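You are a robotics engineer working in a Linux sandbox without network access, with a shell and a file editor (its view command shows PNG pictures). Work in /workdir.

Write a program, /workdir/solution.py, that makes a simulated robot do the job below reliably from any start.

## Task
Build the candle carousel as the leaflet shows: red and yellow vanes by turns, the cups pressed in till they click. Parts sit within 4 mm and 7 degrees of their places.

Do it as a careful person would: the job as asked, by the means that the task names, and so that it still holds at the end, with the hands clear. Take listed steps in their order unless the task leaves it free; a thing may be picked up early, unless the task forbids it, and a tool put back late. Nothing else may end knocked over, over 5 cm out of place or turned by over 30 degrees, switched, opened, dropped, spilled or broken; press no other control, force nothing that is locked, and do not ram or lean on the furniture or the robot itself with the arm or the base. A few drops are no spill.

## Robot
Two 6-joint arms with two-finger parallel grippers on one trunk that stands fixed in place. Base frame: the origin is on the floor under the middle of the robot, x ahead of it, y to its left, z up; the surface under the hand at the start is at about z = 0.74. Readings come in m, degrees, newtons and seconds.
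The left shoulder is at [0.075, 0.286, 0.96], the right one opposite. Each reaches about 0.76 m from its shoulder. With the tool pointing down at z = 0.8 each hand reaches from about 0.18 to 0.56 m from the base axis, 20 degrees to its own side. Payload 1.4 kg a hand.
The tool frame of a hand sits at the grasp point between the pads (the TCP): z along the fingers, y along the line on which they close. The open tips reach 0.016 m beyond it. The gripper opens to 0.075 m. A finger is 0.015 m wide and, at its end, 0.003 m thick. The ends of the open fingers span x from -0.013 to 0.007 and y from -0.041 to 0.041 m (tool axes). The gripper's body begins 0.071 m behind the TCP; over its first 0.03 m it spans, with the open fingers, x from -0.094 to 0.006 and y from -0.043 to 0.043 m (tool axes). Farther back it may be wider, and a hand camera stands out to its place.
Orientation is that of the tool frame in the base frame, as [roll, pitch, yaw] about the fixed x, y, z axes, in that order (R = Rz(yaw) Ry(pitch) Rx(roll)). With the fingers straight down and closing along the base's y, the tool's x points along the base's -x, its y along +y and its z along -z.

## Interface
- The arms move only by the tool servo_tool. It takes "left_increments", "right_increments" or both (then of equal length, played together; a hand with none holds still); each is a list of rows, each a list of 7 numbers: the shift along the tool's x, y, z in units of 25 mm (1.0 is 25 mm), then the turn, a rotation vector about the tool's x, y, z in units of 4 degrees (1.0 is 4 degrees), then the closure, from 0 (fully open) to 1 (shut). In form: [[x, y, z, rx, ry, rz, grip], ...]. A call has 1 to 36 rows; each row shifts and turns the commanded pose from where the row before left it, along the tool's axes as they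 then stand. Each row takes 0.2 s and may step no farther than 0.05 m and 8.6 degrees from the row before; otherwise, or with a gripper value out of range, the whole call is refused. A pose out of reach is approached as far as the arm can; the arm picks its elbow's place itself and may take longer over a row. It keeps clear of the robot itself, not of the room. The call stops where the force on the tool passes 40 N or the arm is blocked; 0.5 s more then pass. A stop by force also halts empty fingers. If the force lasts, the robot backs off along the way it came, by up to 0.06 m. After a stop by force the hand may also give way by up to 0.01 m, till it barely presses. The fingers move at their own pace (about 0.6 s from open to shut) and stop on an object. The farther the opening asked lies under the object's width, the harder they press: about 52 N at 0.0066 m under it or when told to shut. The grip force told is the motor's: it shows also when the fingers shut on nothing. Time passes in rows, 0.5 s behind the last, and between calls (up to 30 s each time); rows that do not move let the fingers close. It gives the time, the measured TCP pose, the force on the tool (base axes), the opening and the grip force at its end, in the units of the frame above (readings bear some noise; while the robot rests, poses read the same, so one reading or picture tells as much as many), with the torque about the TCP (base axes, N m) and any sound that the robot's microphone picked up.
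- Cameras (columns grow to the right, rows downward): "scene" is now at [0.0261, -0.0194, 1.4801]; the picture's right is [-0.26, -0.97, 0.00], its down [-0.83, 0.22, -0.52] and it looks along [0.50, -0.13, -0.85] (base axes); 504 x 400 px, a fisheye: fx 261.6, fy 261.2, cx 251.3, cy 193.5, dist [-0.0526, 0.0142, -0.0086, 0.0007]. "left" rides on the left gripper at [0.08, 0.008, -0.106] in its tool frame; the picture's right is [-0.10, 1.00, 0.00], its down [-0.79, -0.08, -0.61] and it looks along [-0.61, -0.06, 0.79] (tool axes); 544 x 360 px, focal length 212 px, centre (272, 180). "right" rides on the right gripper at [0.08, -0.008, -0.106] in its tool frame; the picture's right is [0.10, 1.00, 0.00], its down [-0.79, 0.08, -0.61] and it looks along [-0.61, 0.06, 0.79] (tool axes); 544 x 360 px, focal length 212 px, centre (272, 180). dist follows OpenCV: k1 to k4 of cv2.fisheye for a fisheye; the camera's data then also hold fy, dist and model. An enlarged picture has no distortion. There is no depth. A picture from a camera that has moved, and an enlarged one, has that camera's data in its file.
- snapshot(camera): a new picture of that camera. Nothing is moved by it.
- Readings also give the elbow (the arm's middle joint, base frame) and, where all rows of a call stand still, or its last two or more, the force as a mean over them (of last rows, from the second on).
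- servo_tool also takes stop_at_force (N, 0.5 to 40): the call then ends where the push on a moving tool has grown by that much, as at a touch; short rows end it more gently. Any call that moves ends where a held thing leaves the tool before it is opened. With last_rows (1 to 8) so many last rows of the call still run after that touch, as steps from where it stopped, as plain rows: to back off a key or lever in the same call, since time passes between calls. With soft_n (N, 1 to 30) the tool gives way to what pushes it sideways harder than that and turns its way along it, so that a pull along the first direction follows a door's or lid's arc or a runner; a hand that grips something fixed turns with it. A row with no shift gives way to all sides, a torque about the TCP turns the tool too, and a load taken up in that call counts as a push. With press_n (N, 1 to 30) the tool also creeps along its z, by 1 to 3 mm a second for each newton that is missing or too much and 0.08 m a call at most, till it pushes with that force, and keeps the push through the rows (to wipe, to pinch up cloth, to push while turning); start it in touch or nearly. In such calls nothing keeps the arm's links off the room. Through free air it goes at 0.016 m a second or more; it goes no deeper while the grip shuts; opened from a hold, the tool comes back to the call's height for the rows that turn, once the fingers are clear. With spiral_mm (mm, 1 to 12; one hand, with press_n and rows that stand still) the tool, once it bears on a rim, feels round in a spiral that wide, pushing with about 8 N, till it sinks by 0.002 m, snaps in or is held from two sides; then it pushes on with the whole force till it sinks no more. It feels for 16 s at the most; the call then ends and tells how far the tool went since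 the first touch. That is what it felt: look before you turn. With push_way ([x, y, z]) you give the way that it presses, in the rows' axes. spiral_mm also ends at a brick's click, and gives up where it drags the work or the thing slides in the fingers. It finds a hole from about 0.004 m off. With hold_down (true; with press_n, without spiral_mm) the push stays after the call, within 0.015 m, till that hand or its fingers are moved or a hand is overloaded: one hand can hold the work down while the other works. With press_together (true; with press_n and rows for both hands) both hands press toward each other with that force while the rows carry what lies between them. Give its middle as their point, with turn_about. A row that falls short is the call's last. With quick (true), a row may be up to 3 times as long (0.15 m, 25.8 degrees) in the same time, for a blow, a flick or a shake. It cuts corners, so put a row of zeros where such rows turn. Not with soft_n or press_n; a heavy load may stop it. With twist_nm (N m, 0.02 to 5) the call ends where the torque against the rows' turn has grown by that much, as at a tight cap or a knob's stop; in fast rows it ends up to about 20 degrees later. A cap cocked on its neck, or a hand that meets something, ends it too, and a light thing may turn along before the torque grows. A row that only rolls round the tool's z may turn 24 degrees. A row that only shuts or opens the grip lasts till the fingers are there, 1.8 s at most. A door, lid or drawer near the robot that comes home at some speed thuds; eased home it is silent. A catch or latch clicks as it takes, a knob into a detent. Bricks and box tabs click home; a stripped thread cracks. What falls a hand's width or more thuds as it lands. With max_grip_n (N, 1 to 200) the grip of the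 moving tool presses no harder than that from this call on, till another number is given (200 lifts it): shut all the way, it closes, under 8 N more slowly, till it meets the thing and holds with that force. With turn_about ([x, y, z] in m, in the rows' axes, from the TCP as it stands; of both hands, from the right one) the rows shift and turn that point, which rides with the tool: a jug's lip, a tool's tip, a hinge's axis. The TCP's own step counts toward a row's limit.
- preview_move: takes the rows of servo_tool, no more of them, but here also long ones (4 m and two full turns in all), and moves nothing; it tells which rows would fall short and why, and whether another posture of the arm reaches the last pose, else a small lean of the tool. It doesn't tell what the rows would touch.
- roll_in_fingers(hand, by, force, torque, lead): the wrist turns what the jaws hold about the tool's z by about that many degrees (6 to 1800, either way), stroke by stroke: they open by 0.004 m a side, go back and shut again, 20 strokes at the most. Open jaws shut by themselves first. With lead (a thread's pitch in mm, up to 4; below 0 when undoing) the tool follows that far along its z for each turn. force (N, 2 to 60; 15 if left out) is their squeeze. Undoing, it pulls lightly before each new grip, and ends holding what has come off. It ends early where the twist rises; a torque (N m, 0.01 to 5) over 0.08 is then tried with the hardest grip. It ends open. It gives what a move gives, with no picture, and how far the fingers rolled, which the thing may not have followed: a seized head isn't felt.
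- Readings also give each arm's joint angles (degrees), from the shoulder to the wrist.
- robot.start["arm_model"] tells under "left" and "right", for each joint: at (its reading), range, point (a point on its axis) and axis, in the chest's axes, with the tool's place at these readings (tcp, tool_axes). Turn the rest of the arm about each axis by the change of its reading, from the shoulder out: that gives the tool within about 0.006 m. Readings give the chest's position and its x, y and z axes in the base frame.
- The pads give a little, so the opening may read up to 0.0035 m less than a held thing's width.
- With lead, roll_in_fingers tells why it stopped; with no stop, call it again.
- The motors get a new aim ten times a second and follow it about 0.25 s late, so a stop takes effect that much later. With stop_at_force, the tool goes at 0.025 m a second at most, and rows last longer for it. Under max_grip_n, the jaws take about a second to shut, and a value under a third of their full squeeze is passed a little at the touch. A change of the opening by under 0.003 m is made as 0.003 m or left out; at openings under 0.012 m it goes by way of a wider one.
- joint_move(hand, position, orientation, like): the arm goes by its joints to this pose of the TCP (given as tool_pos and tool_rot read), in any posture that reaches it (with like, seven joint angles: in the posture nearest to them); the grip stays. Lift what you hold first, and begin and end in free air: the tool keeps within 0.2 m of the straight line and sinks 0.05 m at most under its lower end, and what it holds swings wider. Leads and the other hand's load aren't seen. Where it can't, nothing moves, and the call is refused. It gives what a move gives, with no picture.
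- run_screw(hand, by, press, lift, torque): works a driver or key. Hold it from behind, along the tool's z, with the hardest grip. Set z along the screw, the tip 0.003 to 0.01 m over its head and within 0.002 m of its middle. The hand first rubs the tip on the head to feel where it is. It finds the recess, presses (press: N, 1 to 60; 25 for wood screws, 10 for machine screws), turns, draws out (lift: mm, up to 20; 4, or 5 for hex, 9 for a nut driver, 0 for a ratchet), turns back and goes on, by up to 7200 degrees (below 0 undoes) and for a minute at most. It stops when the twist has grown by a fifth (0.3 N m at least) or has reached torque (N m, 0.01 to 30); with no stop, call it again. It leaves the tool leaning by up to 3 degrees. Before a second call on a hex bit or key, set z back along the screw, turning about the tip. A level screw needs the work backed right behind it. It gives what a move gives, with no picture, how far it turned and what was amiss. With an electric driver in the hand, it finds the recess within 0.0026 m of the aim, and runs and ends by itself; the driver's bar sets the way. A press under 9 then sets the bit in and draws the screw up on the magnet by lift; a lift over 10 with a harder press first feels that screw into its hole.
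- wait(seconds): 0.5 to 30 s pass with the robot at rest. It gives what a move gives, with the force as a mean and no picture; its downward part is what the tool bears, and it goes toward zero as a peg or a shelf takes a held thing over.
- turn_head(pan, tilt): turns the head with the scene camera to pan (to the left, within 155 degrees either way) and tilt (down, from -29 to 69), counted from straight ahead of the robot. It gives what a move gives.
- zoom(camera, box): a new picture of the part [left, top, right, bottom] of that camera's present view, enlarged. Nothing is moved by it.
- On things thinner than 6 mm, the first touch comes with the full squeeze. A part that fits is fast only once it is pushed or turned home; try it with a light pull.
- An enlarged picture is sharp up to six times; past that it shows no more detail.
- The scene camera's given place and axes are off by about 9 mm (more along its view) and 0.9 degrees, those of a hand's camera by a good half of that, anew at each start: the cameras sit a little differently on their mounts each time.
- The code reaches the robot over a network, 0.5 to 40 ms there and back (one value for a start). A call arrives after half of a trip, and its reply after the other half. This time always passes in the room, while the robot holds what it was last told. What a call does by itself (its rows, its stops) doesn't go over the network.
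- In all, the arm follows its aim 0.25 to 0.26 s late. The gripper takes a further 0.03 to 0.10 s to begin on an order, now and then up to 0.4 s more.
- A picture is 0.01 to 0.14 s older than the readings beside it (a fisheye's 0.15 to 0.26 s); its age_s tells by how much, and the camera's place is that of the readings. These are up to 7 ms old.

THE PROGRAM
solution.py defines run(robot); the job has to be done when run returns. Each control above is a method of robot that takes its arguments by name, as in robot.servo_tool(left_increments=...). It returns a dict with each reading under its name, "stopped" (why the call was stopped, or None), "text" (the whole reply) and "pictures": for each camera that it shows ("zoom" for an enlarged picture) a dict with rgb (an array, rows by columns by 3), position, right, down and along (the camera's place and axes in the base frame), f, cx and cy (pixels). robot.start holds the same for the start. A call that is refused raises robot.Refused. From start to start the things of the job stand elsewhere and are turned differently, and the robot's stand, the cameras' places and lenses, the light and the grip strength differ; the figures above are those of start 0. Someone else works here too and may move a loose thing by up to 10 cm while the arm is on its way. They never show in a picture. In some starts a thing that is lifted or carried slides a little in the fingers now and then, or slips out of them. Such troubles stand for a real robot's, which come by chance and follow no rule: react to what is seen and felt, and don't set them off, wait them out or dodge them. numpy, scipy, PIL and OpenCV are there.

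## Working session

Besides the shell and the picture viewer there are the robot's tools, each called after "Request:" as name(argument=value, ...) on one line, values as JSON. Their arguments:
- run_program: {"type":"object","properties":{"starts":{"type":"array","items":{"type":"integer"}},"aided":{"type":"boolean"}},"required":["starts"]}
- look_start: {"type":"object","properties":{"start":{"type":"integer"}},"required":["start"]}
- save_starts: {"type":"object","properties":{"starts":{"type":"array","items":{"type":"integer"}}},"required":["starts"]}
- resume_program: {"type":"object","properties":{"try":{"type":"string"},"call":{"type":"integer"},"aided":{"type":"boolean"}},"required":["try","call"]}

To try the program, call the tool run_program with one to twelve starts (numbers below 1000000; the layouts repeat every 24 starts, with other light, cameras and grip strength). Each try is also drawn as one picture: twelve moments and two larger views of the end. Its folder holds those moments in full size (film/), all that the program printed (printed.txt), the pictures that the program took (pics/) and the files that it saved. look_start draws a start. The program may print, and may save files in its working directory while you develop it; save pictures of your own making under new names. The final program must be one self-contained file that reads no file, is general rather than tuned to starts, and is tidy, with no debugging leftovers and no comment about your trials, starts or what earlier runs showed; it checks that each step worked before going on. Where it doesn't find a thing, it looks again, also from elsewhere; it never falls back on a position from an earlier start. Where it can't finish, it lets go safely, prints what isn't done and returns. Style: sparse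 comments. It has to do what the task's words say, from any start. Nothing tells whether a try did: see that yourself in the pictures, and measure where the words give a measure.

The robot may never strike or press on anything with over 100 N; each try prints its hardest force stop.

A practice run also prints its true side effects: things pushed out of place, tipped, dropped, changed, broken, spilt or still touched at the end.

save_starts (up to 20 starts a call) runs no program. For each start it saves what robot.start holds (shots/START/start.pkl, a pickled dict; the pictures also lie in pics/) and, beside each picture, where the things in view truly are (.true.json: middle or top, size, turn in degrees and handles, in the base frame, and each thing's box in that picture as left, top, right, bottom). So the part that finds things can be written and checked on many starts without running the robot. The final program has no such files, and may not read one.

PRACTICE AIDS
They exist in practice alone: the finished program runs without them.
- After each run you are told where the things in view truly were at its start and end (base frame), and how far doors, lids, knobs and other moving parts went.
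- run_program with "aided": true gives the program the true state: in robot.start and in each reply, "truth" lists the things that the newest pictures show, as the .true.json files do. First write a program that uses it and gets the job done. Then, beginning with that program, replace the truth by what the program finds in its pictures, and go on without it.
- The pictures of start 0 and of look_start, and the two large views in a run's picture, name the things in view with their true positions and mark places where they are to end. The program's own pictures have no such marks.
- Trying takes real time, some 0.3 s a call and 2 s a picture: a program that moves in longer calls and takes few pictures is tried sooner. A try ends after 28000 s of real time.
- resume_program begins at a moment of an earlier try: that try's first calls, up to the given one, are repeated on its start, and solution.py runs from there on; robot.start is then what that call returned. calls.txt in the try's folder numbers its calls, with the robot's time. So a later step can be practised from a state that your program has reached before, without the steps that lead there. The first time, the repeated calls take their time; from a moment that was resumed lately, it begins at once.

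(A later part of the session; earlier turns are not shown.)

```bash
cd /workdir; cat src/j_grips.py
```

```text
# ---------------------------------------------------------------- ways to hold a part

BACK, HOVER = 0.055, 0.02
SPARES = (0.016, 0.009)
CRANK_COST, HANDOVER_COST, STOP_COST = 0.35, 0.7, 0.5
TIP = np.array([0, 0, 0.01])
# Where the fingertips push the carousel round: mm from its axis, mm over the part's foot, degrees behind the part.
LEVERS = {"vane": [(73, 15, 30), (93, 15, 28)], "pumpkin": [(48, 30, 48)]}
# Ways to turn a lying vane: the point that is pushed and the one it turns about, heights of the fingertips in mm,
# the sense (1 where the fingers come against an overhang, not up a slope) and a cost.
SLEWS = [((8, 0, 20), (80, 0, 27), (10, 14, 18), 1, 0.0), ((85, 0, 27), (3, 0, 8), (10, 14), 1, 0.3),
         ((6, 0, 20), (80, 0, 27), (9, 12.5), -1, 0.6)]


def pinch(point, closing, pointing, depth):
    """The part's pose in the tool frame when the pads meet it at the point, `depth` mm beyond the TCP."""
    R = np.array([cross(closing, pointing), closing, pointing]).T
    return inv(frame((np.array(point) - depth * np.array(pointing)) * MM, R))


def fan(first, second, degrees):
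    return [np.cos(a) * np.array(first) + np.sin(a) * np.array(second) for a in np.radians(degrees)]


def round_pinches(spots):
    return [(pinch((0, 0, z), (0, side, 0), way, depth), 2 * r, cost + 0.02 * depth)
            for z, r, cost in spots for way in fan(-UP, (1, 0, 0), range(0, 181, 10)) for side in (1, -1) for depth in (2, 9)]


def vane_pinches():
    x, y, z = LEAF[:3, :3].T
    on_leaf, circuit = (lambda *p: apply(LEAF, np.array(p) * MM) / MM), range(0, 360, 10)
    across, in_stem = (0, 1, 0), fan((1, 0, 0), UP, circuit)
    spots = [((4, 0, 24), across, in_stem, 4.8, (6, 11), 0.0), ((14, 0, 24), across, in_stem, 4.8, (6, 11), 0.0),
             ((8, 0, 27), across, in_stem, 4.8, (11,), 0.3),
             ((15, 0, 22.5), UP, fan((1, 0, 0), across, circuit), 16.7, (11, 12.5), 0.5),
             (on_leaf(28, 0, 0), z, fan(x, y, circuit), 1.5, (3, 10), 0.0),
             (on_leaf(46, 0, 0), z, fan(x, y, circuit), 1.5, (3, 10), 0.1),
             (on_leaf(64, 0, 0), z, fan(x, y, circuit), 1.5, (3,), 0.3)]
    return [(pinch(point, side * np.array(closing), way, depth), width, cost + 0.02 * depth)
            for point, closing, ways, width, depths, cost in spots for way in ways for side in (1, -1) for depth in depths]


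def touches_pads_alone(shape, hold, width):
    P, (balls, radii) = apply(hold, shape.skin(0.0025)), hand_balls(0.0, "left")
    palm = slice(2 * len(FINGER_BALLS), None)
    ajar = fingers(min(width + SPARES[1], FULL_OPENING), True)
    return (fingers(width, True).distance(P).min() > -0.2 * MM
            and (shape.distance(apply(inv(hold), balls[palm])) - radii[palm]).min() > 0.012
            and ajar.distance(P + np.array([0, 0.008, 0.016, 0.03])[:, None, None] * UP).min() > 0.0025)


class Grips:
    """Ways to hold a kind of part; `spins` are the turns about its axis that make no difference to them."""

    def __init__(self, kind, pinches):
        self.holds, self.widths, self.costs = (np.array(x) for x in zip(*pinches))
        self.spins = turns(2, np.arange(0, 360, 360 if kind.family == "vane" else 10))


@functools.lru_cache(None)
def grips_of(kind):
    spots = {"turntable": [(50, 10.4, 0), (72, 10.4, 0), (120, 10.2, 0.4)], "pumpkin": [(27, 16.3, 0)],
             "cup": [(28, 12, 0), (13.6, 19, 0.6)], "candle": [(62, 8, 0), (42, 8, 0.1), (20, 8, 0.3)],
             "hub": [(28, 10.9, 0), (11, 29, 0.2)]}.get(kind.name)
    pinches = [(hold, width * MM, cost) for hold, width, cost in (round_pinches(spots) if spots else vane_pinches())]
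    return Grips(kind, [p for p in pinches if touches_pads_alone(kind.shape, *p[:2])])


class Stance:
    """An arm's tool pose with a part held as `hold`; `opening` is how wide the fingers go to take it or let go,
    and `crank` how far the carousel has to be turned first."""

    def __init__(self, cost, arm, tool, hold, width, opening, grip=None, target=None):
        self.cost, self.arm, self.tool, self.hold, self.width, self.opening = cost, arm, tool, hold, width, opening
        self.grip, self.target, self.crank = grip, target, 0


def like_failures(arm, tools):
    """How many of the poses at which this arm had trouble each tool pose resembles."""
    return sum((np.linalg.norm(tools[:, :3, 3] - T[:3, 3], axis=1) < 0.02)
               & (np.linalg.norm(tools[:, :3, :3] - T[:3, :3], axis=(1, 2)) < 0.45) for T in arm.failures)


def stance_costs(arm, tools, widths, rise, skip, flare, spares=SPARES):
    """What it costs to come to each tool pose along the fingers, and to go up from it by `rise`; and the opening."""
    ways = np.stack([tools, tools @ shift(z=-0.4 * BACK), tools @ shift(z=-BACK), tools, shift(z=0.5 * rise) @ tools,
                     shift(z=rise) @ tools, shift(z=-0.004) @ tools])
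    q = arm.model.joints_for(ways)
    room = arm.model.room(q).min(0)
    costs, openings = np.full(len(tools), np.inf), np.zeros(len(tools))
    for n, spare in enumerate(spares):
        live = np.nonzero((room > 3) & (costs > 0.9))[0]
        wide, clear = np.minimum(widths + spare, FULL_OPENING), np.full(len(tools), FAR)
        for k in range(6):
            if len(live):
                found = arm.clearance(q[k, live], (wide if k < 3 else widths)[live], None, skip[k > 2], False, flare)
                clear[live] = np.minimum(clear[live], found)
                live = live[found > 0.5 * MM]
        cost = 0.004 / (clear[live] + 2 * MM) + 5 / room[live] + 0.4 * n
        better = live[cost < costs[live]]
        costs[live], openings[better] = np.minimum(costs[live], cost), wide[better]
    return costs + 0.5 * like_failures(arm, tools), openings


def best_per_grip(arm, tools, grips, judge, most=900):
    """Of the tool poses given for each grip, the cheapest: (grip, which pose, cost, opening)."""
    room = arm.model.room(arm.model.joints_for(tools))
    rank = np.argsort(np.argsort(-room, axis=1), axis=1)
    i, j = np.nonzero(room > 3)
    order = np.argsort(rank[i, j] % 3 * 100 + rank[i, j], kind="stable")[:most]
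    i, j = i[order], j[order]
    if not len(i):
        return []
    costs, openings = judge(tools[i, j], grips.widths[i], j)
    found = {i[k]: (i[k], j[k], costs[k] + grips.costs[i[k]], openings[k]) for k in np.argsort(-costs) if np.isfinite(costs[k])}
    return sorted(found.values(), key=lambda f: f[2])


ASKEW = np.array([shift(z=0.008) @ turn((np.cos(a), 0, np.sin(a)), degrees) @ shift(z=-0.008)
                  for degrees in (11, 22) for a in np.arange(8) * np.pi / 4])


def takes(arm, thing, grips):
    """Stances that take the thing; a vane that lies loose may be met askew, since the fingers turn it square."""
    rise = 0.03
    square = thing.pose @ grips.spins @ np.linalg.inv(grips.holds)[:, None]
    found = [Stance(cost, arm, square[i, j], inv(square[i, j]) @ thing.pose, grips.widths[i], opening, i, thing)
             for i, j, cost, opening in best_per_grip(
                 arm, square, grips, lambda tools, widths, _: stance_costs(arm, tools, widths, rise, [[thing]] * 2, 0.015))]
    if thing.kind.family == "vane" and not thing.holder and not any(s.cost < 1.2 for s in found):
        def judge(tools, widths, j):
            costs, openings = stance_costs(arm, tools, widths, rise, [[], [thing]], 0.015, (0.02, 0.028, 0.014))
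            return costs + 0.4 * (1 + j // 8), openings

        found += [Stance(cost, arm, square[i, 0] @ ASKEW[j], grips.holds[i], grips.widths[i], opening, i, thing)
                  for i, j, cost, opening in best_per_grip(arm, square @ ASKEW, grips, judge, 2000)]
    return found


def puts(arm, thing, grips, sockets):
    """Stances that fit the thing into one of the sockets; best where the hand's camera sees both peg and hole,
    and where the arm is stiff enough to press a cup in."""
    seats = np.array([s.pose() @ spin for s in sockets for spin in grips.spins])
    tools = seats @ np.linalg.inv(grips.holds)[:, None]

    def judge(tried, widths, j):
        costs, openings = stance_costs(arm, tried, widths, sockets[0].depth + HOVER, [[thing]] * 2, 0.05)
        rise = np.degrees(np.arcsin(unit((tried @ arm.mount)[:, :3, 3] - seats[j, :3, 3] - sockets[0].depth * UP)[:, 2]))
        if thing.name == "cup":
            bent = np.linalg.norm(arm.give(-20 * UP, arm.model.joints_for(tried), seats[j, :3, 3]), axis=-1)
            costs = costs + 0.4 * np.maximum(bent - 11, 0)
        return costs + 0.012 * np.maximum(np.abs(rise - 22) - 12, 0), openings

    return [Stance(cost, arm, tools[i, j], grips.holds[i], grips.widths[i], opening, i, sockets[j // len(grips.spins)])
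            for i, j, cost, opening in best_per_grip(arm, tools, grips, judge, 1500)]


@functools.lru_cache(None)
def meeting_places(arm):
    """Tool poses in the free room between the arms, at which this one is well within its limits."""
    random = np.random.default_rng(0)
    T = np.tile(np.eye(4), (60000, 1, 1))
    T[:, :3, :3] = Rotation.from_quat(random.normal(size=(len(T), 4))).as_matrix()
    T[:, :3, 3] = random.uniform([0.25, -0.18, 0.86], [0.48, 0.18, 1.14], (len(T), 3))
    T = T[arm.model.room(arm.model.joints_for(T)) > 14]
    return T[arm.model.room(arm.model.joints_for(T @ shift(z=-BACK))) > 6][:5000]


def hands_apart(giver, taker, across, widths):
    """The least gap between the hands while the taker, at `across` in the giver's frame, comes and the giver goes."""
    (mine, my_radii), (its, its_radii) = (hand_balls(np.array([w, w + SPARES[0]]), arm.hand)
                                          for arm, w in zip((giver, taker), widths))
    least = FAR
    for wide, back in ((0, 0), (1, 0), (1, 0.012), (1, 0.03), (1, BACK)):
        for a, b in ((mine[0], its[wide] - back * UP), (mine[wide] - back * UP, its[0])):
            least = min(least, (cdist(a, apply(across, b)) - my_radii[:, None] - its_radii).min())
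            if least < 0.004:
                return least
    return least


def meet(thing, given, taken):
    """The cheapest place to hand the thing over, from the grip of one stance to that of the other: a stance for each."""
    giver, taker, best = given.arm, taken.arm, None
    for spin in grips_of(thing.kind).spins[::3]:
        across = given.hold @ spin @ inv(taken.hold)
        apart = hands_apart(giver, taker, across, (given.width, taken.width))
        if apart < 0.004:
            continue
        places = meeting_places(giver)
        room = taker.model.room(taker.model.joints_for(places @ across))
        risk = 1.5 * (places[:, 2, 3] - 0.86) + 6 * np.maximum(0.34 - (places @ given.hold)[:, 0, 3], 0)
        picked = np.argsort(40 * risk - room)[:min(20, int((room > 8).sum()))]
        places, risk = places[picked], risk[picked]
        if not len(places):
            continue
        q = [arm.model.joints_for(np.stack([T, T @ shift(z=-BACK)])) for arm, T in ((giver, places), (taker, places @ across))]
        room = np.minimum(giver.model.room(q[0]), taker.model.room(q[1])).min(0)
        for k in np.nonzero(room > 6)[0]:
            clear = min(giver.clearance(q[0][:, k], given.width, (thing.shape, given.hold), [thing], False).min(),
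                        taker.clearance(q[1][:, k], taken.width, None, [thing], False).min())
            cost = 0.003 / apart + 0.004 / max(clear, MM) + 5 / room[k] + 0.5 * risk[k]
            if clear > 0.02 and (best is None or cost < best[0].cost):
                (mine, my_radii), (its, its_radii) = giver.balls(q[0][0, k], given.width), taker.balls(q[1][:, k], taken.width)
                a, b = my_radii > 0.0135, its_radii > 0.0135
                if ball_gaps(its[:, b], its_radii[b], mine[a], my_radii[a]).min() > 0.035:
                    best = [Stance(cost, s.arm, T, inv(T) @ places[k] @ given.hold, s.width, min(s.width + SPARES[0], FULL_OPENING))
                            for s, T in ((given, places[k]), (taken, places[k] @ across))]
                    break
    return best


class Stroke:
    """A turn of a thing about an upright axis, made by pushing with shut fingertips."""

    def __init__(self, thing, axis, degrees, way=None):
        self.thing, self.axis, self.degrees, self.sense, self.way = thing, axis, degrees, np.sign(degrees), way

    def turn(self, degrees):
        return frame(self.axis) @ turn("z", degrees) @ frame(-self.axis)

    def made(self, cell, degrees):
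        return cell.supposing(self.thing, self.turn(degrees) @ self.thing.pose)

    def spot(self, toward, behind, radius, z):
        a = np.radians(heading(toward - self.axis) - self.sense * behind)
        return np.array([self.axis[0] + radius * np.cos(a), self.axis[1] + radius * np.sin(a), z])

    def arc(self, tools, degrees):
        """The tool poses with their tips carried round the axis."""
        tips, tools = (tools @ frame(TIP))[..., :3, 3], tools.copy()
        tools[..., :3, 3] += apply(self.turn(degrees), tips) - tips
        return tools

    def play(self, cell, arm, tool, lever, degrees):
        """By how many degrees the fingers trail the lever once both have gone so far; None if they'd pass it."""
        balls, radii = hand_balls(0.0, arm.hand)
        tools = np.array([self.arc(tool, degrees + self.sense * a) for a in range(45)])
        with self.made(cell, degrees):
            gaps = (lever.shape.distance(carry(inv(lever.pose) @ tools, balls)) - radii).min(1)
        return self.sense * np.argmax(gaps < 0) if gaps.min() < -MM else None


def best_push(cell, stroke, spots, leans):
    """The stance from which shut fingers best make the stroke, or None; each spot to begin at is given with its lever."""
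    degrees, found = stroke.degrees, []
    stations = [(0, BACK), (0, 0.4 * BACK), *((a, 0) for a in np.linspace(0, degrees, 6)), (degrees, 0.4 * BACK), (degrees, BACK)]
    for arm in [arm for arm in cell.arms if spots and not arm.load]:
        facing, (balls, radii) = turn("z", heading(stroke.axis - arm.model.root[:3, 3])), hand_balls(0.0, arm.hand)
        firsts = np.vstack([frame(spot) @ facing @ leans @ frame(-TIP) for _, spot in spots])
        tools = np.array([stroke.arc(firsts, turned) @ shift(z=-back) for turned, back in stations])
        onward = unit(cross(UP, (tools[2:-2] @ frame(TIP))[..., :3, 3] - stroke.axis))
        q = arm.model.joints_for(tools)
        room = np.where((carry(firsts, balls)[..., 2] - radii).min(1) > TABLE_Z + 3 * MM, arm.model.room(q).min(0), 0)
        costs = 5 / np.maximum(room, 1) + np.abs((onward * firsts[:, :3, 2]).sum(-1)).mean(0) + 0.5 * like_failures(arm, firsts)
        live = np.array([i for i in np.argsort(costs) if room[i] > 5][:2 * len(leans)], int)
        clear = np.full(len(costs), FAR)
        for k, (turned, _) in enumerate(stations):
            if len(live):
                with stroke.made(cell, turned):
                    clear[live] = np.minimum(clear[live], arm.clearance(q[k, live], 0.0, mate=False, flare=0.04))
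                live = live[clear[live] > 3 * MM]
        found += [(costs[i] + 0.006 / clear[i], arm, firsts[i], spots[i // len(leans)][0]) for i in live]
    for cost, arm, tool, lever in sorted(found, key=lambda f: f[0])[:20]:
        plays = [stroke.play(cell, arm, tool, lever, turned) for turned in (0, degrees / 2, degrees)]
        if None not in plays:
            return Stance(cost, arm, tool, None, 0.0, 0.0, target=(stroke, plays[-1]))
    return None


@functools.lru_cache(None)
def some_leans(count, steepest, rolls_rarity):
    return np.array([leaning(yaw, lean, 130 * roll ** rolls_rarity)
                     for yaw, lean, roll in np.random.default_rng(0).uniform([-45, 0, -1], [45, steepest, 1], (count, 3))])


def best_crank(cell, degrees):
    """A stance that turns the carousel by that much, by a vane or a pumpkin; or None."""
    stroke = Stroke(cell.named("turntable", "set")[0], cell.base.pose[:3, 3], degrees)
    return best_push(cell, stroke, [(lever, stroke.spot(lever.pose[:3, 3], behind, radius * MM, lever.pose[2, 3] + height * MM))
                                    for lever in cell.named("vane", "set") or cell.named("pumpkin", "set")
                                    for radius, height, behind in LEVERS[lever.kind.family]], some_leans(60, 60, 3))


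def best_slew(cell, thing):
    """A stance that turns a vane on the table so that it is easier to take, or None."""
    def awkwardness(stroke, degrees):
        with stroke.made(cell, degrees):
            return min([s.cost for arm in cell.arms for s in takes(arm, thing, grips_of(thing.kind))] + [5])

    skin, found, now = apply(thing.pose, thing.shape.skin(0.008)), [], awkwardness(Stroke(thing, UP, 0), 0)
    for way, degrees in itertools.product(SLEWS, (50, 80, 110, 140)):
        (end, pivot), (heights, sense, extra) = apply(thing.pose, np.array(way[:2]) * MM), way[2:]
        stroke = Stroke(thing, pivot, -degrees * sense * np.sign(thing.pose[2, 1]), way)
        P = np.array([apply(stroke.turn(a), skin) for a in np.linspace(0, stroke.degrees, 12)])
        room = np.min([t.shape.distance(apply(inv(t.pose), P)).min(-1) for t in cell.things if t is not thing], 0)
        if room.min() > min(room[0] - 0.002, 0.01) and P[..., 0].min() > 0.3 and np.abs(P[..., 1]).max() < 0.59:
            spots = [(thing, stroke.spot(end, behind, np.hypot(*(end - pivot)[:2]), TABLE_Z + height * MM))
                     for behind in (14, 22, 30, 38) for height in heights]
            stance = best_push(cell, stroke, spots, some_leans(700, 68, 1))
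            after = np.mean([awkwardness(stroke, share * stroke.degrees) for share in (0.8, 1)]) if stance else now
            note("slew?", end, stroke.degrees, stance and stance.cost, now, after)  #D
            after += extra + 0.8 * cell.misses[way]
            if after < now - 0.3:
                found.append((after + 0.3 * stance.cost + degrees / 500, stance))
    return min(found, key=lambda f: f[0])[1] if found else None


def ends_of(cell, arm, thing, grips, sockets, cranks):
    """For each grip the cheapest stance that fits the thing, with the carousel as it stands or turned."""
    found = puts(arm, thing, grips, sockets)
    for degrees in cranks:
        with cell.turned(degrees):
            for stance in puts(arm, thing, grips, sockets):
                stance.cost, stance.crank = stance.cost + CRANK_COST + abs(degrees) / 500, degrees
                found.append(stance)
    return {s.grip: s for s in sorted(found, key=lambda s: -s.cost)}


def free_spots(cell, thing):
    """A few places on the table, apart from each other, with the most room around them."""
    P = np.array([(x, y, TABLE_Z + 0.015) for x in np.arange(0.34, 0.55, 0.02) for y in np.arange(-0.44, 0.45, 0.02)])
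    room = np.min([t.shape.distance(apply(inv(t.pose), P)) for t in cell.things if t is not thing], 0)
    worth, spots = np.minimum(room, thing.shape.radius + 0.05) - 0.06 * np.abs(P[:, 1]), []
    for i in np.argsort(-worth):
        if room[i] > thing.shape.radius + 0.005 and all(np.linalg.norm(P[i] - spot) > 0.14 for spot in spots):
            spots.append(P[i])
    return spots[:4]


def resting_poses(cell, thing):
    poses = []
    for spot, (roll, pitch) in itertools.product(free_spots(cell, thing), thing.kind.rests):
        for yaw in range(0, 360, 360 if roll in (0, 180) else 40):
            pose = frame(spot) @ turn("z", yaw) @ turn("y", pitch) @ turn("x", roll) @ frame(-thing.shape.centre)
            poses.append(lay(cell, thing.shape, pose, spot + UP))
    return poses


def low_stop(cell, arm):
    """A stance with the load and the hand as low over a free spot as they can be."""
    tools = np.array([frame(spot + height * UP) @ leaning(heading(spot - arm.model.root[:3, 3]), lean)
                      for height in np.arange(0.005, 0.2, 0.005) for spot in free_spots(cell, arm.load) for lean in (10, 30, 50)])
    for tool in tools[arm.model.room(arm.model.joints_for(tools)) > 5] if len(tools) else []:
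        if arm.clearance(arm.model.joints_for(tool), arm.width, arm.carried(), mate=False)[0] > 0.001:
            return Stance(0.0, arm, tool, arm.hold, arm.width, arm.width + SPARES[0])
    raise Trouble(f"there is no room to lay the {arm.load.name} down")


def held_grip(arm):
    return Grips(arm.load.kind, [(arm.hold, arm.width, 0.0)])


class Route:
    """From a stance that takes a part to one that fits it, by way of a `meeting` of the hands or a `stop` on the table."""

    def __init__(self, cost=np.inf, start=None, end=None, meeting=None, stop=None):
        self.cost, self.start, self.end, self.meeting, self.stop = cost, start, end, meeting, stop


def by_handover(cell, starts, ends, best):
    if min(s.cost for s in starts) + HANDOVER_COST + 1 > best.cost:
        return best
    pairs = sorted(((s.cost + e.cost + HANDOVER_COST, s, e) for s in starts for e in ends(cell.other(s.arm)).values()),
                   key=lambda p: p[0])
    if len(pairs) > 21:
        pairs = pairs[:20] + [pairs[i] for i in np.unique(np.geomspace(20, len(pairs) - 1, 250).astype(int))]
    for cost, start, end in pairs:
        if cost + 0.55 < best.cost:
            meeting = meet(start.target, start, end)
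            if meeting and cost + meeting[0].cost < best.cost:
                best = Route(cost + meeting[0].cost, start, end, meeting=meeting)
    return best


def by_table(cell, starts, ends, best):
    """Lays the part down where it can be taken better; failing that, anywhere."""
    if min(s.cost for s in starts) + STOP_COST + 2 > best.cost:
        return best
    thing = min(starts, key=lambda s: s.cost).target
    for pose in resting_poses(cell, thing):
        with cell.supposing(thing, pose):
            there = {arm: takes(arm, thing, grips_of(thing.kind)) for arm in cell.arms}
            onward = min([s.cost + ends(arm)[s.grip].cost for arm in cell.arms for s in there[arm] if s.grip in ends(arm)]
                         + [20 + cell.random.random()])
            stops = {(s.arm, s.grip): s for arm in cell.arms
                     for s in reversed(takes(arm, thing, held_grip(arm)) if arm.load is thing else there[arm])}
        for start in starts:
            stop = stops.get((start.arm, start.grip)) if start.target is thing else None
            if stop and start.cost + stop.cost + STOP_COST + onward < best.cost:
                best = Route(start.cost + stop.cost + STOP_COST + onward, start, stop=stop)
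    return best


def best_route(cell, things, sockets):
    """The cheapest way to bring one of the things to a socket."""
    thing, grips, cranks = things[0], grips_of(things[0].kind), []
    if sockets and thing.kind.family in LEVERS:
        senses = [sense for sense in (1, -1) if best_crank(cell, 30 * sense)]
        most = {1: 360, 2: 260}.get(len(sockets), 160) // max(len(senses), 1)
        cranks = [sense * degrees for sense in senses for degrees in range(20, most + 1, 20)]

    @functools.lru_cache(None)
    def ends(arm, as_held=False):
        return ends_of(cell, arm, thing, held_grip(arm) if as_held else grips, sockets, cranks) if sockets else {}

    starts = [Stance(0.0, arm, arm.pose(), arm.hold, arm.width, None, 0, thing) for arm in cell.arms if arm.load is thing]
    starts = starts or [s for t in things for arm in cell.arms for s in takes(arm, t, grips)]
    best = Route()
    for start in sorted(starts, key=lambda s: s.cost):
        end = start.cost + 0.3 < best.cost and ends(start.arm, start.arm.load is thing).get(start.grip)
        if end and start.cost + end.cost < best.cost:
            best = Route(start.cost + end.cost, start, end)
    return by_table(cell, starts, ends, by_handover(cell, starts, ends, best)) if starts else best
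```

```bash
cd /workdir; cat dev/lg.sh; cat dev/x_slew.py; cat dev/x_main.py; cat dev/rec.py; ls runs | tail -30
```

```text
#!/bin/bash
# lg.sh run from to [pattern]
grep -v "stops so far: [0-9]*$" /workdir/runs/$1*/log.txt | awk -v a=$2 -v b=$3 '$1>=a && $1<=b' | grep "${4:-.}" | sed -E "s/ cam \[.*//; s/^([0-9]+) [0-9]+\/[0-9]+/\1/; s/'//g" | cut -c1-${W:-150}
def run(robot):
    robot=Tap(robot)
    try:
        c=Cell(robot); persist(get_ready,c)
        def hard(t): return min([s.cost for a in c.arms for s in takes(a,t,grips_of(t.kind))]+[5])
        for _ in range(3):
            ts=[(hard(t),t) for t in c.named('vane','loose') if not t.holder]
            note('VANES',*[(round(h,1),t.middle(),round(heading(t.pose[:,0]))) for h,t in ts])
            s=None
            for h,t in sorted(ts,key=lambda x:-x[0]):
                s=h>1.5 and best_slew(c,t)
                if s: break
            if not s: break
            st=s.target[0]
            note('SLEW',t.name,t.middle(),heading(t.pose[:,0]),s.arm.hand,s.cost,st.degrees,s.target[1],apply(inv(t.pose),st.axis),angle(s.tool[:3,2],-UP),apply(s.tool,TIP),true_of(t.name,t.middle()))
            with st.made(c,st.degrees): goal=t.middle(),heading(t.pose[:,0])
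            try:
                with attempt(s): slew(c,s)
            except Trouble as e: note('TROUBLE',e); recover(c)
            note('AFTER',goal,true_of(t.name,goal[0]))
        finish(c)
    finally: robot.save()
SKIP=()
def run(robot):
    global SKIP
    robot=Tap(robot); c=resumed(robot); t0=time.process_time()
    SKIP=open('/workdir/dev/skip.txt').read().split()
    try:
        if not c:
            c=Cell(robot); persist(get_ready,c)
        build(c); finish(c)
        print({k:len(c.named(k,'set')) for k in KINDS},'cpu %d'%(time.process_time()-t0))
    finally: robot.save()
import pickle, time, os, copy
np.set_printoptions(precision=1,suppress=True,linewidth=190,floatmode='fixed')
MD=np.array([1000]*3+[57.3]*3)
T0=time.time(); LOG=[]; SHOTS=[]; TAP=[]
def fmt(x):
    if isinstance(x,(float,np.floating)): return '%.2f'%x
    if isinstance(x,np.ndarray): return '['+' '.join(('%.2f' if np.abs(x).max()<1.001 else '%.1f')%v for v in x.ravel())+']'
    return str(x)
def note(*a,shot=None):
    t=TAP[0] if TAP else None
    s='%s %s '%(t.n if t else '', '%.0f/%.0f'%(t.last['time_s'],time.time()-T0) if t else '')+' '.join(fmt(x) for x in a)
    if shot and t:
        for k,p in enumerate({id(x.picture):x.picture for x in shot}.values()):
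            im=np.clip(p.rgb,0,255).astype(np.uint8)
            for x in shot:
                if x.picture is p and len(x.points):
                    x.pull(1.0); u=x.picture.project(apply(x.relative(),x.points))
                    for v,q in zip(u,x.support): cv2.circle(im,tuple(np.round(v*16).astype(int).tolist()),10,(0,255,0) if q>0.3 else (0,80,255),-1,cv2.LINE_AA,4)
            if p.size[0]>p.size[1]*1.4: im=im[::-1,::-1]
            cv2.imwrite('o%04d_%d.jpg'%(t.n,k),im[...,::-1])
    if t: open('log.txt','a').write(s+'\n')
    else: print(s)
class Tap:
    """records replies"""
    def __init__(s,robot,keep=False): s.r=robot; s.start=robot.start; s.Refused=robot.Refused; s.P=[]; s.L=[]; s.truth=robot.start.get('truth'); s.last=robot.start; s.n=0; s.keep=keep; TAP[:]=[s]
    def __getattr__(s,name):
        def f(**kw):
            r=getattr(s.r,name)(**kw); s.n+=1
            if r.get('truth'): s.truth=r['truth']
            if 'left_tool_pos' in r: s.last=r
            st={k:v for k,v in s.last.items() if k not in('pictures','arm_model','truth')}
            if s.keep:
                for c,p in (r.get('pictures') or {}).items(): s.P.append((kw.get('camera',c),p,st,r.get('truth')))
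            s.L.append((name,kw,st,r.get('text'),s.n,r.get('truth')))
            odd=[l for l in (r.get('text') or '').split('\n') if l and not l.startswith(('time_s','left_','right_','chest','head pan','left joints allow','right joints allow','stops so far'))]
            if odd and name not in('zoom','snapshot'): note('TEXT',name,' | '.join(odd))
            return r
        return f
    def save(s,**more): pickle.dump(dict(P=s.P,L=s.L,start=s.start,**more),open('data.pkl','wb'))
def shapes(): return [BASE,LEAFLET]+list(BOARDS)+[k.shape for k in KINDS.values()]
class _P(pickle.Pickler):
    def persistent_id(s,o):
        if isinstance(o,Tap): return ('tap',)
        if isinstance(o,Kind): return ('kind',o.name)
        if isinstance(o,Shape):
            k=[i for i,x in enumerate(shapes()) if x is o]
            return ('shape',k[0]) if k else ('none',)
        if isinstance(o,Sight): return ('none',)
        if isinstance(o,type) and globals().get(o.__name__) is o and o.__name__!='Rotation': return ('class',o.__name__)
class _U(pickle.Unpickler):
    def persistent_load(s,p): return {'tap':lambda:TAP[0] if TAP else None,'kind':lambda:KINDS[p[1]],'shape':lambda:shapes()[p[1]],'none':lambda:None,'class':lambda:globals()[p[1]]}[p[0]]()
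def checkpoint(cell,label=""):
    if not TAP: return
    cell.call("wait",seconds=.5); cell.reply={k:v for k,v in cell.reply.items() if k!="pictures"}
    n=TAP[0].n; _P(open('ck%04d.pkl'%n,'wb')).dump((n,cell)); note('CHECKPOINT',n,label)
def restore(path):
    n,cell=_U(open(path,'rb')).load()
    if TAP: TAP[0].n=n
    return cell
def resumed(robot):
    """the checkpoint whose time and readings match robot.start"""
    import glob,json
    if robot.start.get('time_s',0)<1: return None
    for f in open('/workdir/dev/resume.txt').read().split():
        f=glob.glob('/workdir/runs/%s*/ck%04d.pkl'%(f.split(':')[0],int(f.split(':')[1])))[0]; c=restore(f)
        if all(np.abs(np.array(c.reply[h+'_tool_pos'])-robot.start[h+'_tool_pos']).max()<.001 for h in HANDS) and abs(c.reply['time_s']-robot.start['time_s'])<35: return c
    raise Exception('no checkpoint')
def true_of(name,near):
    t=min([x for x in TAP[0].truth or [] if name.split()[-1] in x['name']],key=lambda x:np.linalg.norm(np.array(x['centre'])-near),default=None)
    return t and (t['centre'],t['tilt'],t['yaw'],t['foot_top_z'])
def keep(what,*things):
    if not TAP: return
    saved=[(p,p.rgb) for t in things for p in (t if isinstance(t,list) else [t]) if isinstance(p,Picture)]; c=things[0]; rep=c.reply; c.reply={k:v for k,v in rep.items() if k!='pictures'}
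    for p,rgb in saved: p.rgb=rgb.astype(np.float16)
    _P(open('k%04d_%s.pkl'%(TAP[0].n,what),'wb')).dump(things); c.reply=rep
    for p,rgb in saved: p.rgb=rgb
def kept(path):
    things=_U(open(path,'rb')).load()
    for t in things:
        for p in (t if isinstance(t,list) else [t]):
            if isinstance(p,Picture): p.rgb=p.rgb.astype(np.float32)
    return things
019_start1
019_start2
020_start1
020_start2
021_start1
021_start2
022_start1
022_start3
022_start8
022_start9
023_start11
023_start3
023_start7
023_start8
024_start11
024_start3
024_start7
024_start8
025_start11
025_start2
025_start7
025_start8
026_start12
026_start13
026_start14
026_start15
026_start16
026_start17
026_start18
026_start19
```

```bash
cd /workdir; cat dev/t_seq.py dev/t_lift.py dev/show.py dev/build.py; cat src/d_arm.py
```

```text
import pickle,sys,glob,numpy as np
np.set_printoptions(precision=1,suppress=True,linewidth=200)
L=pickle.load(open(glob.glob('/workdir/runs/%s*/data.pkl'%sys.argv[1])[0],'rb'))['L']; h=sys.argv[2]
for name,kw,st,text,n,tr in L:
    if any(int(a)<=n<=int(b) for a,b in zip(sys.argv[3::2],sys.argv[4::2])):
        r=np.array(kw.get(h+'_increments') or np.zeros((1,7)))
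        print(n,name[:5],len(r),r[:,:3].sum(0)*25,np.array(st[h+'_tool_pos'])*1000,np.array(st[h+'_tool_rot']),'F',np.array(st[h+'_contact_force']),'op %.1f'%(st[h+'_opening']*1000))
import pickle,sys,glob,numpy as np,re
np.set_printoptions(precision=1,suppress=True,linewidth=200)
for d in sorted(sum([glob.glob('/workdir/runs/%s*'%a) for a in sys.argv[1:]],[])):
    try: L={l[4]:l for l in pickle.load(open(d+'/data.pkl','rb'))['L']}
    except Exception: continue
    route=None
    for line in open(d+'/log.txt'):
        w=line.split()
        if 'ROUTE' in line: route=line
        if len(w)>2 and w[2]=='closed' and route and ' loose ' in route:
            h='left' if re.search('loose left',route) else 'right'; n=int(w[0]); F=[];Z=[]
            for k in range(n,n+6):
                if k in L and L[k][0]!='zoom': F.append(L[k][2][h+'_contact_force']); Z.append(L[k][2][h+'_tool_pos'][2])
                else: break
            F=np.array(F); 
            if np.abs(F[:,2]).max()>2.6 or 'v' in sys.argv: print(d[-11:],n,' '.join(w[3:5]),h,re.search(r'\[.*?\]',route).group(),'Fz',F[:,2],'last',F[-1],'dz',(np.array(Z)-Z[0])*1000,route.split('lean')[1].split()[0])
            route=None
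import sys,glob
sys.path.insert(0,'/workdir/dev')
from mont import mont
run=glob.glob('/workdir/runs/%s*'%sys.argv[1])[0]; cols=int(sys.argv[2]); sc=float(sys.argv[3])
fs=[f for n in sys.argv[4:] for f in sorted(glob.glob('%s/o%04d_%s.jpg'%(run,int(n.split('_')[0]),n.split('_')[1] if '_' in n else '*')))]
mont(fs,'/tmp/m.png',cols,sc)
import sys,glob
s=''.join(open(f).read() for f in sorted(glob.glob('/workdir/src/*.py')))
for f in sys.argv[1:]: s+='\n\n'+open(f).read()
open('/workdir/solution.py','w').write(s); compile(s,'solution.py','exec'); print(s.count('\n'),'lines')


# ---------------------------------------------------------------- the arms

def turns(axis, degrees):
    a = np.radians(degrees)
    i, j = (axis + 1) % 3, (axis + 2) % 3
    T = np.tile(np.eye(4), np.shape(a) + (1, 1))
    T[..., i, i] = T[..., j, j] = np.cos(a)
    T[..., j, i], T[..., i, j] = np.sin(a), -np.sin(a)
    return T


class Linkage:
    """The arm as its motors read it. Joints: swivel, shoulder, elbow, wrist pitch, wrist side, roll."""
    AXES = (2, 1, 1, 1, 0, 2)
    SQUARE = np.array([0, 0, 90, 90, 90, 0.0])

    def __init__(self, model, chest):
        used = [i for i, a in enumerate(model["axis"]) if np.any(a)]
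        at, limits, point, axis = (np.array(model[k], float)[used] for k in ("at", "range", "point", "axis"))
        moved, points, signs = np.eye(4), [], []
        for i in range(6):
            points.append(apply(moved, point[i]))
            signs.append(np.sign((moved[:3, :3] @ axis[i])[self.AXES[i]]))
            moved = moved @ frame(point[i]) @ turn(axis[i], self.SQUARE[i] - at[i]) @ frame(-point[i])
        wrist = np.array([points[5][0], points[0][1], points[4][2]])
        points[0][2] = points[1][2]
        self.root = chest @ frame(points[0])
        self.links = [(b - a) * [1, 0, 1] for a, b in zip(points[:4], points[1:4] + [wrist])]
        self.tool = frame((apply(moved, model["tcp"]) - wrist) * [1, 0, 1], np.diag([-1.0, 1, -1]))
        self.limits = np.sort((limits - self.SQUARE[:, None]) * np.array(signs)[:, None], axis=1)

    def chain(self, q, root):
        T, frames = root, []
        for i, axis in enumerate(self.AXES):
            if 0 < i < 5:
                T = T @ frame(self.links[i - 1])
            T = T @ turns(axis, q[..., i])
            frames.append(T)
        return frames

    def pose(self, q):
        return self.chain(q, self.root)[-1] @ self.tool

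    def solve(self, W):
        """Joint angles for wrist frames given in the root's axes; NaN beyond reach."""
        swivel = np.degrees(np.arctan2(W[..., 1, 3], W[..., 0, 3]))
        W = turns(2, -swivel) @ W
        side = -np.arcsin(np.clip(W[..., 1, 2], -1, 1))
        pitch = np.arctan2(W[..., 0, 2], W[..., 2, 2])
        roll = np.arctan2(W[..., 1, 0], W[..., 1, 1])
        shoulder, upper, fore, drop = (v[2] + 1j * v[0] for v in self.links)
        aim = W[..., 2, 3] + 1j * W[..., 0, 3] - drop * np.exp(1j * pitch) - shoulder
        cos = (np.abs(aim) ** 2 - abs(upper) ** 2 - abs(fore) ** 2) / (2 * abs(upper) * abs(fore))
        elbow = np.where(np.abs(cos) < 1, np.arccos(np.clip(cos, -1, 1)), np.nan) - np.angle(fore / upper)
        lift = np.angle(aim) - np.angle(upper + fore * np.exp(1j * elbow))
        bend = wrap(np.degrees(pitch - lift - elbow) + 90) - 90
        return np.stack([swivel, np.degrees(lift), np.degrees(elbow), bend, np.degrees(side), np.degrees(roll)], -1)

    def angles(self, T):
        return self.solve(inv(self.root) @ T @ inv(self.tool))


class ArmModel(Linkage):
    """Where the tool truly is: joint offsets, root and tool offsets and sag, learnt from pictures."""

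    def __init__(self, model, chest):
        super().__init__(model, chest)
        self.forget()

    def forget(self):
        self.errors = np.concatenate([np.zeros(18), [0.15, 0.08, 0.15]])
        self.doubt = np.diag(np.concatenate([[1, 1.2, 1, 2, 2, 2.5], [22, 18, 6, 0.5, 0.5, 0.8],
                                             [2, 2, 2, 0.4, 0.4, 0.4], [0.2, 0.2, 0.2]]) ** 2)

    def offsets(self, errors):
        scale = np.array([MM] * 3 + [np.pi / 180] * 3)
        return nudge(self.root, errors[6:12] * scale), self.tool @ nudge(np.eye(4), errors[12:18] * scale)

    def slack(self, q, errors):
        upper, fore, hand = np.moveaxis(np.radians(np.cumsum(q[..., 1:4], -1)), -1, 0)
        load = np.stack([1.2 * np.sin(upper) + 0.9 * np.cos(fore), 0.9 * np.cos(fore), -1.5 * np.sin(hand)], -1)
        out = np.zeros(np.shape(q)) + errors[:6]
        out[..., 1:4] += load * errors[18:]
        return out

    def frames(self, q, errors=None):
        errors = self.errors if errors is None else errors
        root, tool = self.offsets(errors)
        frames = self.chain(q + self.slack(q, errors), root)
        return frames + [frames[-1] @ tool]

    def true_pose(self, q):
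        return self.frames(q)[-1]

    def joints_for(self, T):
        root, tool = self.offsets(self.errors)
        q = self.solve(inv(root) @ T @ inv(tool))
        return q - self.slack(q, self.errors)

    def room(self, q):
        """Degrees left before the nearest joint limit; -inf beyond reach."""
        return np.nan_to_num(np.minimum(q - self.limits[:, 0], self.limits[:, 1] - q).min(-1), nan=-np.inf)

    def jacobian(self, q, point):
        frames = self.frames(q)
        axes = np.stack([T[..., :3, a] for T, a in zip(frames, self.AXES)], -2)
        levers = point[..., None, :] - np.stack([T[..., :3, 3] for T in frames[:6]], -2)
        return np.swapaxes(np.concatenate([cross(axes, levers), axes], -1), -1, -2)

    def linearised(self, q, mount):
        seen = self.true_pose(q) @ mount
        H = np.array([gap(self.frames(q, self.errors + 0.01 * e)[-1] @ mount, seen) for e in np.eye(21)]).T / 0.01
        J = self.jacobian(q, seen[:3, 3]) * np.radians([0.14, 0.04, 0.04, 0.05, 0.06, 0.06])
        return seen, H, J @ J.T + np.linalg.inv(spread(0.4, 0.06))

    def expect(self, q, mount):
        seen, H, play = self.linearised(q, mount)
        return Guess(seen, np.linalg.inv(H @ self.doubt @ H.T + play))

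    def learn(self, q, mount, camera):
        """Takes in a camera pose that was fitted starting from `expect`."""
        seen, H, play = self.linearised(q, mount)
        gain = self.doubt @ H.T @ np.linalg.inv(H @ self.doubt @ H.T + play)
        self.errors = self.errors + gain @ gap(camera.pose, seen)
        self.doubt = self.doubt - gain @ (H @ self.doubt @ H.T + play - camera.covariance) @ gain.T


def tool_reading(reply, hand):
    return frame(reply[hand + "_tool_pos"], Rotation.from_euler("xyz", reply[hand + "_tool_rot"], degrees=True).as_matrix())
```

```bash
cd /workdir; export OMP_NUM_THREADS=1; W=220 dev/lg.sh 026_start14 670 700; python3 dev/t_seq.py 026_start14 left 676 690;  python3 dev/t_seq.py 026_start14 right 676 690; W=220 dev/lg.sh 026_start18 842 872; W=220 dev/lg.sh 026_start19 688 715
```

```text
671 carousel [0.78 0.71 0.68 0.66 0.75 0.84 0.81 0.62 0.68 0.73 0.67 0.84 0.83] [0.47 0.04] [49.5, 71.8, 151.7]
672 CHECKPOINT 672 
672 ROUTE red vane 2.84 loose right 1.30 [-0.4 -0.0 34.1] meet left 0.40 0 lean 48.05 66.77
674 closer red vane 0.55 [-0.5 -2.9 4.3 -1.2 -0.1 0.1]
681 at grasp [0.03 0.13 0.04 -0.12 0.56 -0.17]
682 closed red vane 4.40 4.80 25.60
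686 load 0.46 [0.7 -0.3 -1.7 0.2 0.4 0.2] 4.40
687 CHECKPOINT 687 
687 ROUTE red vane 1.49 held right 0.00 [1.1 0.3 33.5] meet left 0.33 0 lean 44.94 63.53
691 observe [red vane] [0.51 0.33] 0 [-6.2 0.5 2.1 -0.5 -0.2 -1.3]
676 servo 1 [0. 0. 0.] [ 190.9  547.5 1106.3] [ 179.9   32.8 -117.8] F [ 0.4 -0.3  0. ] op 21.3
677 servo 1 [0. 0. 0.] [ 190.9  547.5 1106.3] [ 179.9   32.8 -117.8] F [ 0.8 -0.1  0.1] op 21.3
678 servo 1 [0. 0. 0.] [ 190.9  547.5 1106.3] [ 179.9   32.8 -117.8] F [ 0.1  0.7 -0.2] op 21.3
679 servo 1 [0. 0. 0.] [ 190.9  547.5 1106.3] [ 179.9   32.8 -117.8] F [-0.1 -0.3  1.2] op 21.3
680 servo 1 [0. 0. 0.] [ 190.9  547.4 1106.3] [ 179.9   32.8 -117.8] F [0.5 0.1 0.9] op 21.3
681 servo 1 [0. 0. 0.] [ 190.9  547.4 1106.2] [ 179.9   32.8 -117.8] F [-0.8  0.8  1.7] op 21.3
682 servo 1 [0. 0. 0.] [ 190.8  547.4 1106.2] [ 179.9   32.8 -117.8] F [-0.1  0.3  1. ] op 21.3
683 servo 1 [0. 0. 0.] [ 190.8  547.4 1106.2] [ 179.9   32.7 -117.8] F [0.  0.5 0.9] op 21.3
684 servo 1 [0. 0. 0.] [ 190.8  547.3 1106.2] [ 179.9   32.7 -117.8] F [-0.6  0.   0.8] op 21.3
685 servo 1 [0. 0. 0.] [ 190.8  547.3 1106.2] [ 179.9   32.7 -117.8] F [ 0.5  0.6 -0.1] op 21.3
686 zoom 1 [0. 0. 0.] [ 190.8  547.3 1106.2] [ 179.9   32.7 -117.8] F [ 0.5  0.6 -0.1] op 21.3
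687 wait 1 [0. 0. 0.] [ 190.8  547.3 1106.2] [ 179.9   32.7 -117.8] F [0.1 0.2 1. ] op 21.3
688 servo 1 [0. 0. 0.] [ 190.7  547.2 1106.1] [ 179.9   32.7 -117.8] F [0.8 0.5 0.5] op 21.3
689 servo 19 [ -69.9 -415.2  279.6] [372.6 180.4 914.9] [-178.9   31.8  114.7] F [2.9 3.2 1.5] op 17.5
690 zoom 1 [0. 0. 0.] [372.6 180.4 914.9] [-178.9   31.8  114.7] F [2.9 3.2 1.5] op 17.5
676 servo 5 [-1.9 -0.5 15.1] [ 495.8 -249.   809.2] [176.4  50.6 173.5] F [ 0.2 -0.8  0.2] op 21.6
677 servo 4 [-0.2  0.9 13.7] [ 505.9 -248.4  801.1] [176.4  50.5 173.4] F [-0.5 -0.2  0.5] op 21.6
678 servo 4 [-0.2  0.5 13.9] [ 518.3 -247.9  793.3] [176.1  51.2 173.4] F [-1.5 -0.2  0.5] op 21.6
679 servo 4 [ 2.9 -0.1 -3.6] [ 516.1 -248.   792.2] [176.   51.6 173.3] F [0.2 0.4 0.5] op 21.6
680 servo 4 [-3.7  0.2  1.1] [ 517.1 -248.3  792.6] [175.9  51.1 173.8] F [-0.5  0.4 -0.1] op 21.6
681 servo 4 [ 6.4 -0.3 -1.1] [ 515.1 -247.7  791.1] [175.9  51.2 173.8] F [0.  0.3 0. ] op 21.6
682 servo 1 [0. 0. 0.] [ 514.7 -247.8  790.9] [175.8  51.2 173.8] F [ 1.9  0.4 -0.3] op 4.4
683 servo 4 [-16.    1.9  -7.6] [ 510.6 -247.2  792.5] [176.5  49.7 174.4] F [ 0.8 -0.1 -4.3] op 4.4
684 servo 6 [-5.4  0.2 -7.2] [ 501.8 -249.6  794.3] [177.   47.7 174.8] F [ 0.6  0.3 -3.7] op 4.4
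685 servo 7 [-10.1  -0.9  -6.9] [ 501.3 -251.1  802.8] [177.3  47.4 174.9] F [ 1.4  0.3 -3.9] op 4.4
686 zoom 1 [0. 0. 0.] [ 501.3 -251.1  802.8] [177.3  47.4 174.9] F [ 1.4  0.3 -3.9] op 4.4
687 wait 1 [0. 0. 0.] [ 501.3 -251.   803. ] [177.3  47.5 174.9] F [ 0.  -0.1 -3.8] op 4.4
688 servo 23 [-76.4 162.4  63.9] [375.8  99.1 876.6] [-111.8   26.9  -22.8] F [-9.1 -5.7  5.5] op 4.4
689 servo 1 [0. 0. 0.] [376.7  98.4 876.1] [-111.9   26.6  -23. ] F [-8.8 -5.3  3. ] op 4.4
690 zoom 1 [0. 0. 0.] [376.7  98.4 876.1] [-111.9   26.6  -23. ] F [-8.8 -5.3  3. ] op 4.4
845 carousel [0.71 0.72 0.64 0.66 0.73 0.74 0.80 0.59 0.71 0.12 0.69 0.70 0.78 0.86 0.76] [0.48 -0.04] [66.5, -38.2, 69.5]
846 CHECKPOINT 846 
846 ROUTE yellow vane 2.96 loose left 1.06 [2.1 0.0 34.8] meet right 0.67 0 lean 9.28 75.29
848 closer yellow vane 0.80 [0.5 2.5 1.7 0.5 -0.2 -0.7]
853 at grasp [-0.58 -0.59 0.94 -0.29 -0.13 0.16]
854 closed yellow vane 4.30 4.80 26.40
858 load 0.55 [-0.1 -0.5 -3.5 1.4 -0.6 1.7] 4.30
859 CHECKPOINT 859 
859 ROUTE yellow vane 1.89 held left 0.00 [3.0 -0.1 31.4] meet right 0.65 0 lean 7.93 70.96
863 observe [yellow vane] [0.40 0.44] 0 [-1.2 2.7 -0.7 0.1 -1.3 -0.5]
869 at grasp [0.21 0.08 0.81 0.11 -0.11 -0.05]
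870 closed yellow vane 2.00 1.50 26.10
688 carousel [0.80 0.63 0.65 0.67 0.67 0.66 0.00 0.62 0.66 0.72 0.62 0.87] [0.53 -0.01] [-0.8, 43.6, -37.6]
689 CHECKPOINT 689 
689 ROUTE red vane 1.18 loose right 0.85 [53.1 -2.2 28.5]  right 0.33 0 lean 64.12 63.88
691 closer red vane 0.64 [-1.4 -1.6 -5.0 1.7 0.9 1.7]
699 at grasp [0.8 -1.8 -3.0 -0.7 -1.0 -0.2]
700 closed red vane 1.60 1.50 50.30
704 load 0.50 [1.2 -2.2 -13.9 0.4 -1.5 -2.1] 1.90
705 CHECKPOINT 705 
705 ROUTE red vane 0.27 held right 0.00 [61.9 8.7 22.4]  right 0.27 0 lean 62.22 63.86
706 TEXT servo_tool stopped in row 13 (right hand): the arm was blocked; the commanded pose is now the measured one
706 TROUBLE the right arm was stopped on its way (stopped in row 13 (right hand): the arm was blocked; the commanded pose is now the measured one)
708 load 0.60 [7.6 0.4 28.8 0.2 -28.9 0.4] 1.90
713 flat 0.34 [564.6 -150.3 742.2]
714 carousel [0.61 0.60 0.64 0.57 0.73 0.64 0.00 0.55 0.67 0.68 0.05 0.87] [0.53 -0.01] [-0.9, 107.1, -40.6]
714 gone pumpkin 0.05
714 changed yellow vane
714 seated? pumpkin 0.02 32
714 seated? yellow vane 0.06 178
714 seated? yellow vane 0.01 169
714 seated? yellow vane 0.08 185
714 seated? yellow vane 0.09 189
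714 seated? yellow vane 0.11 180
714 seated? yellow vane 0.08 190
```

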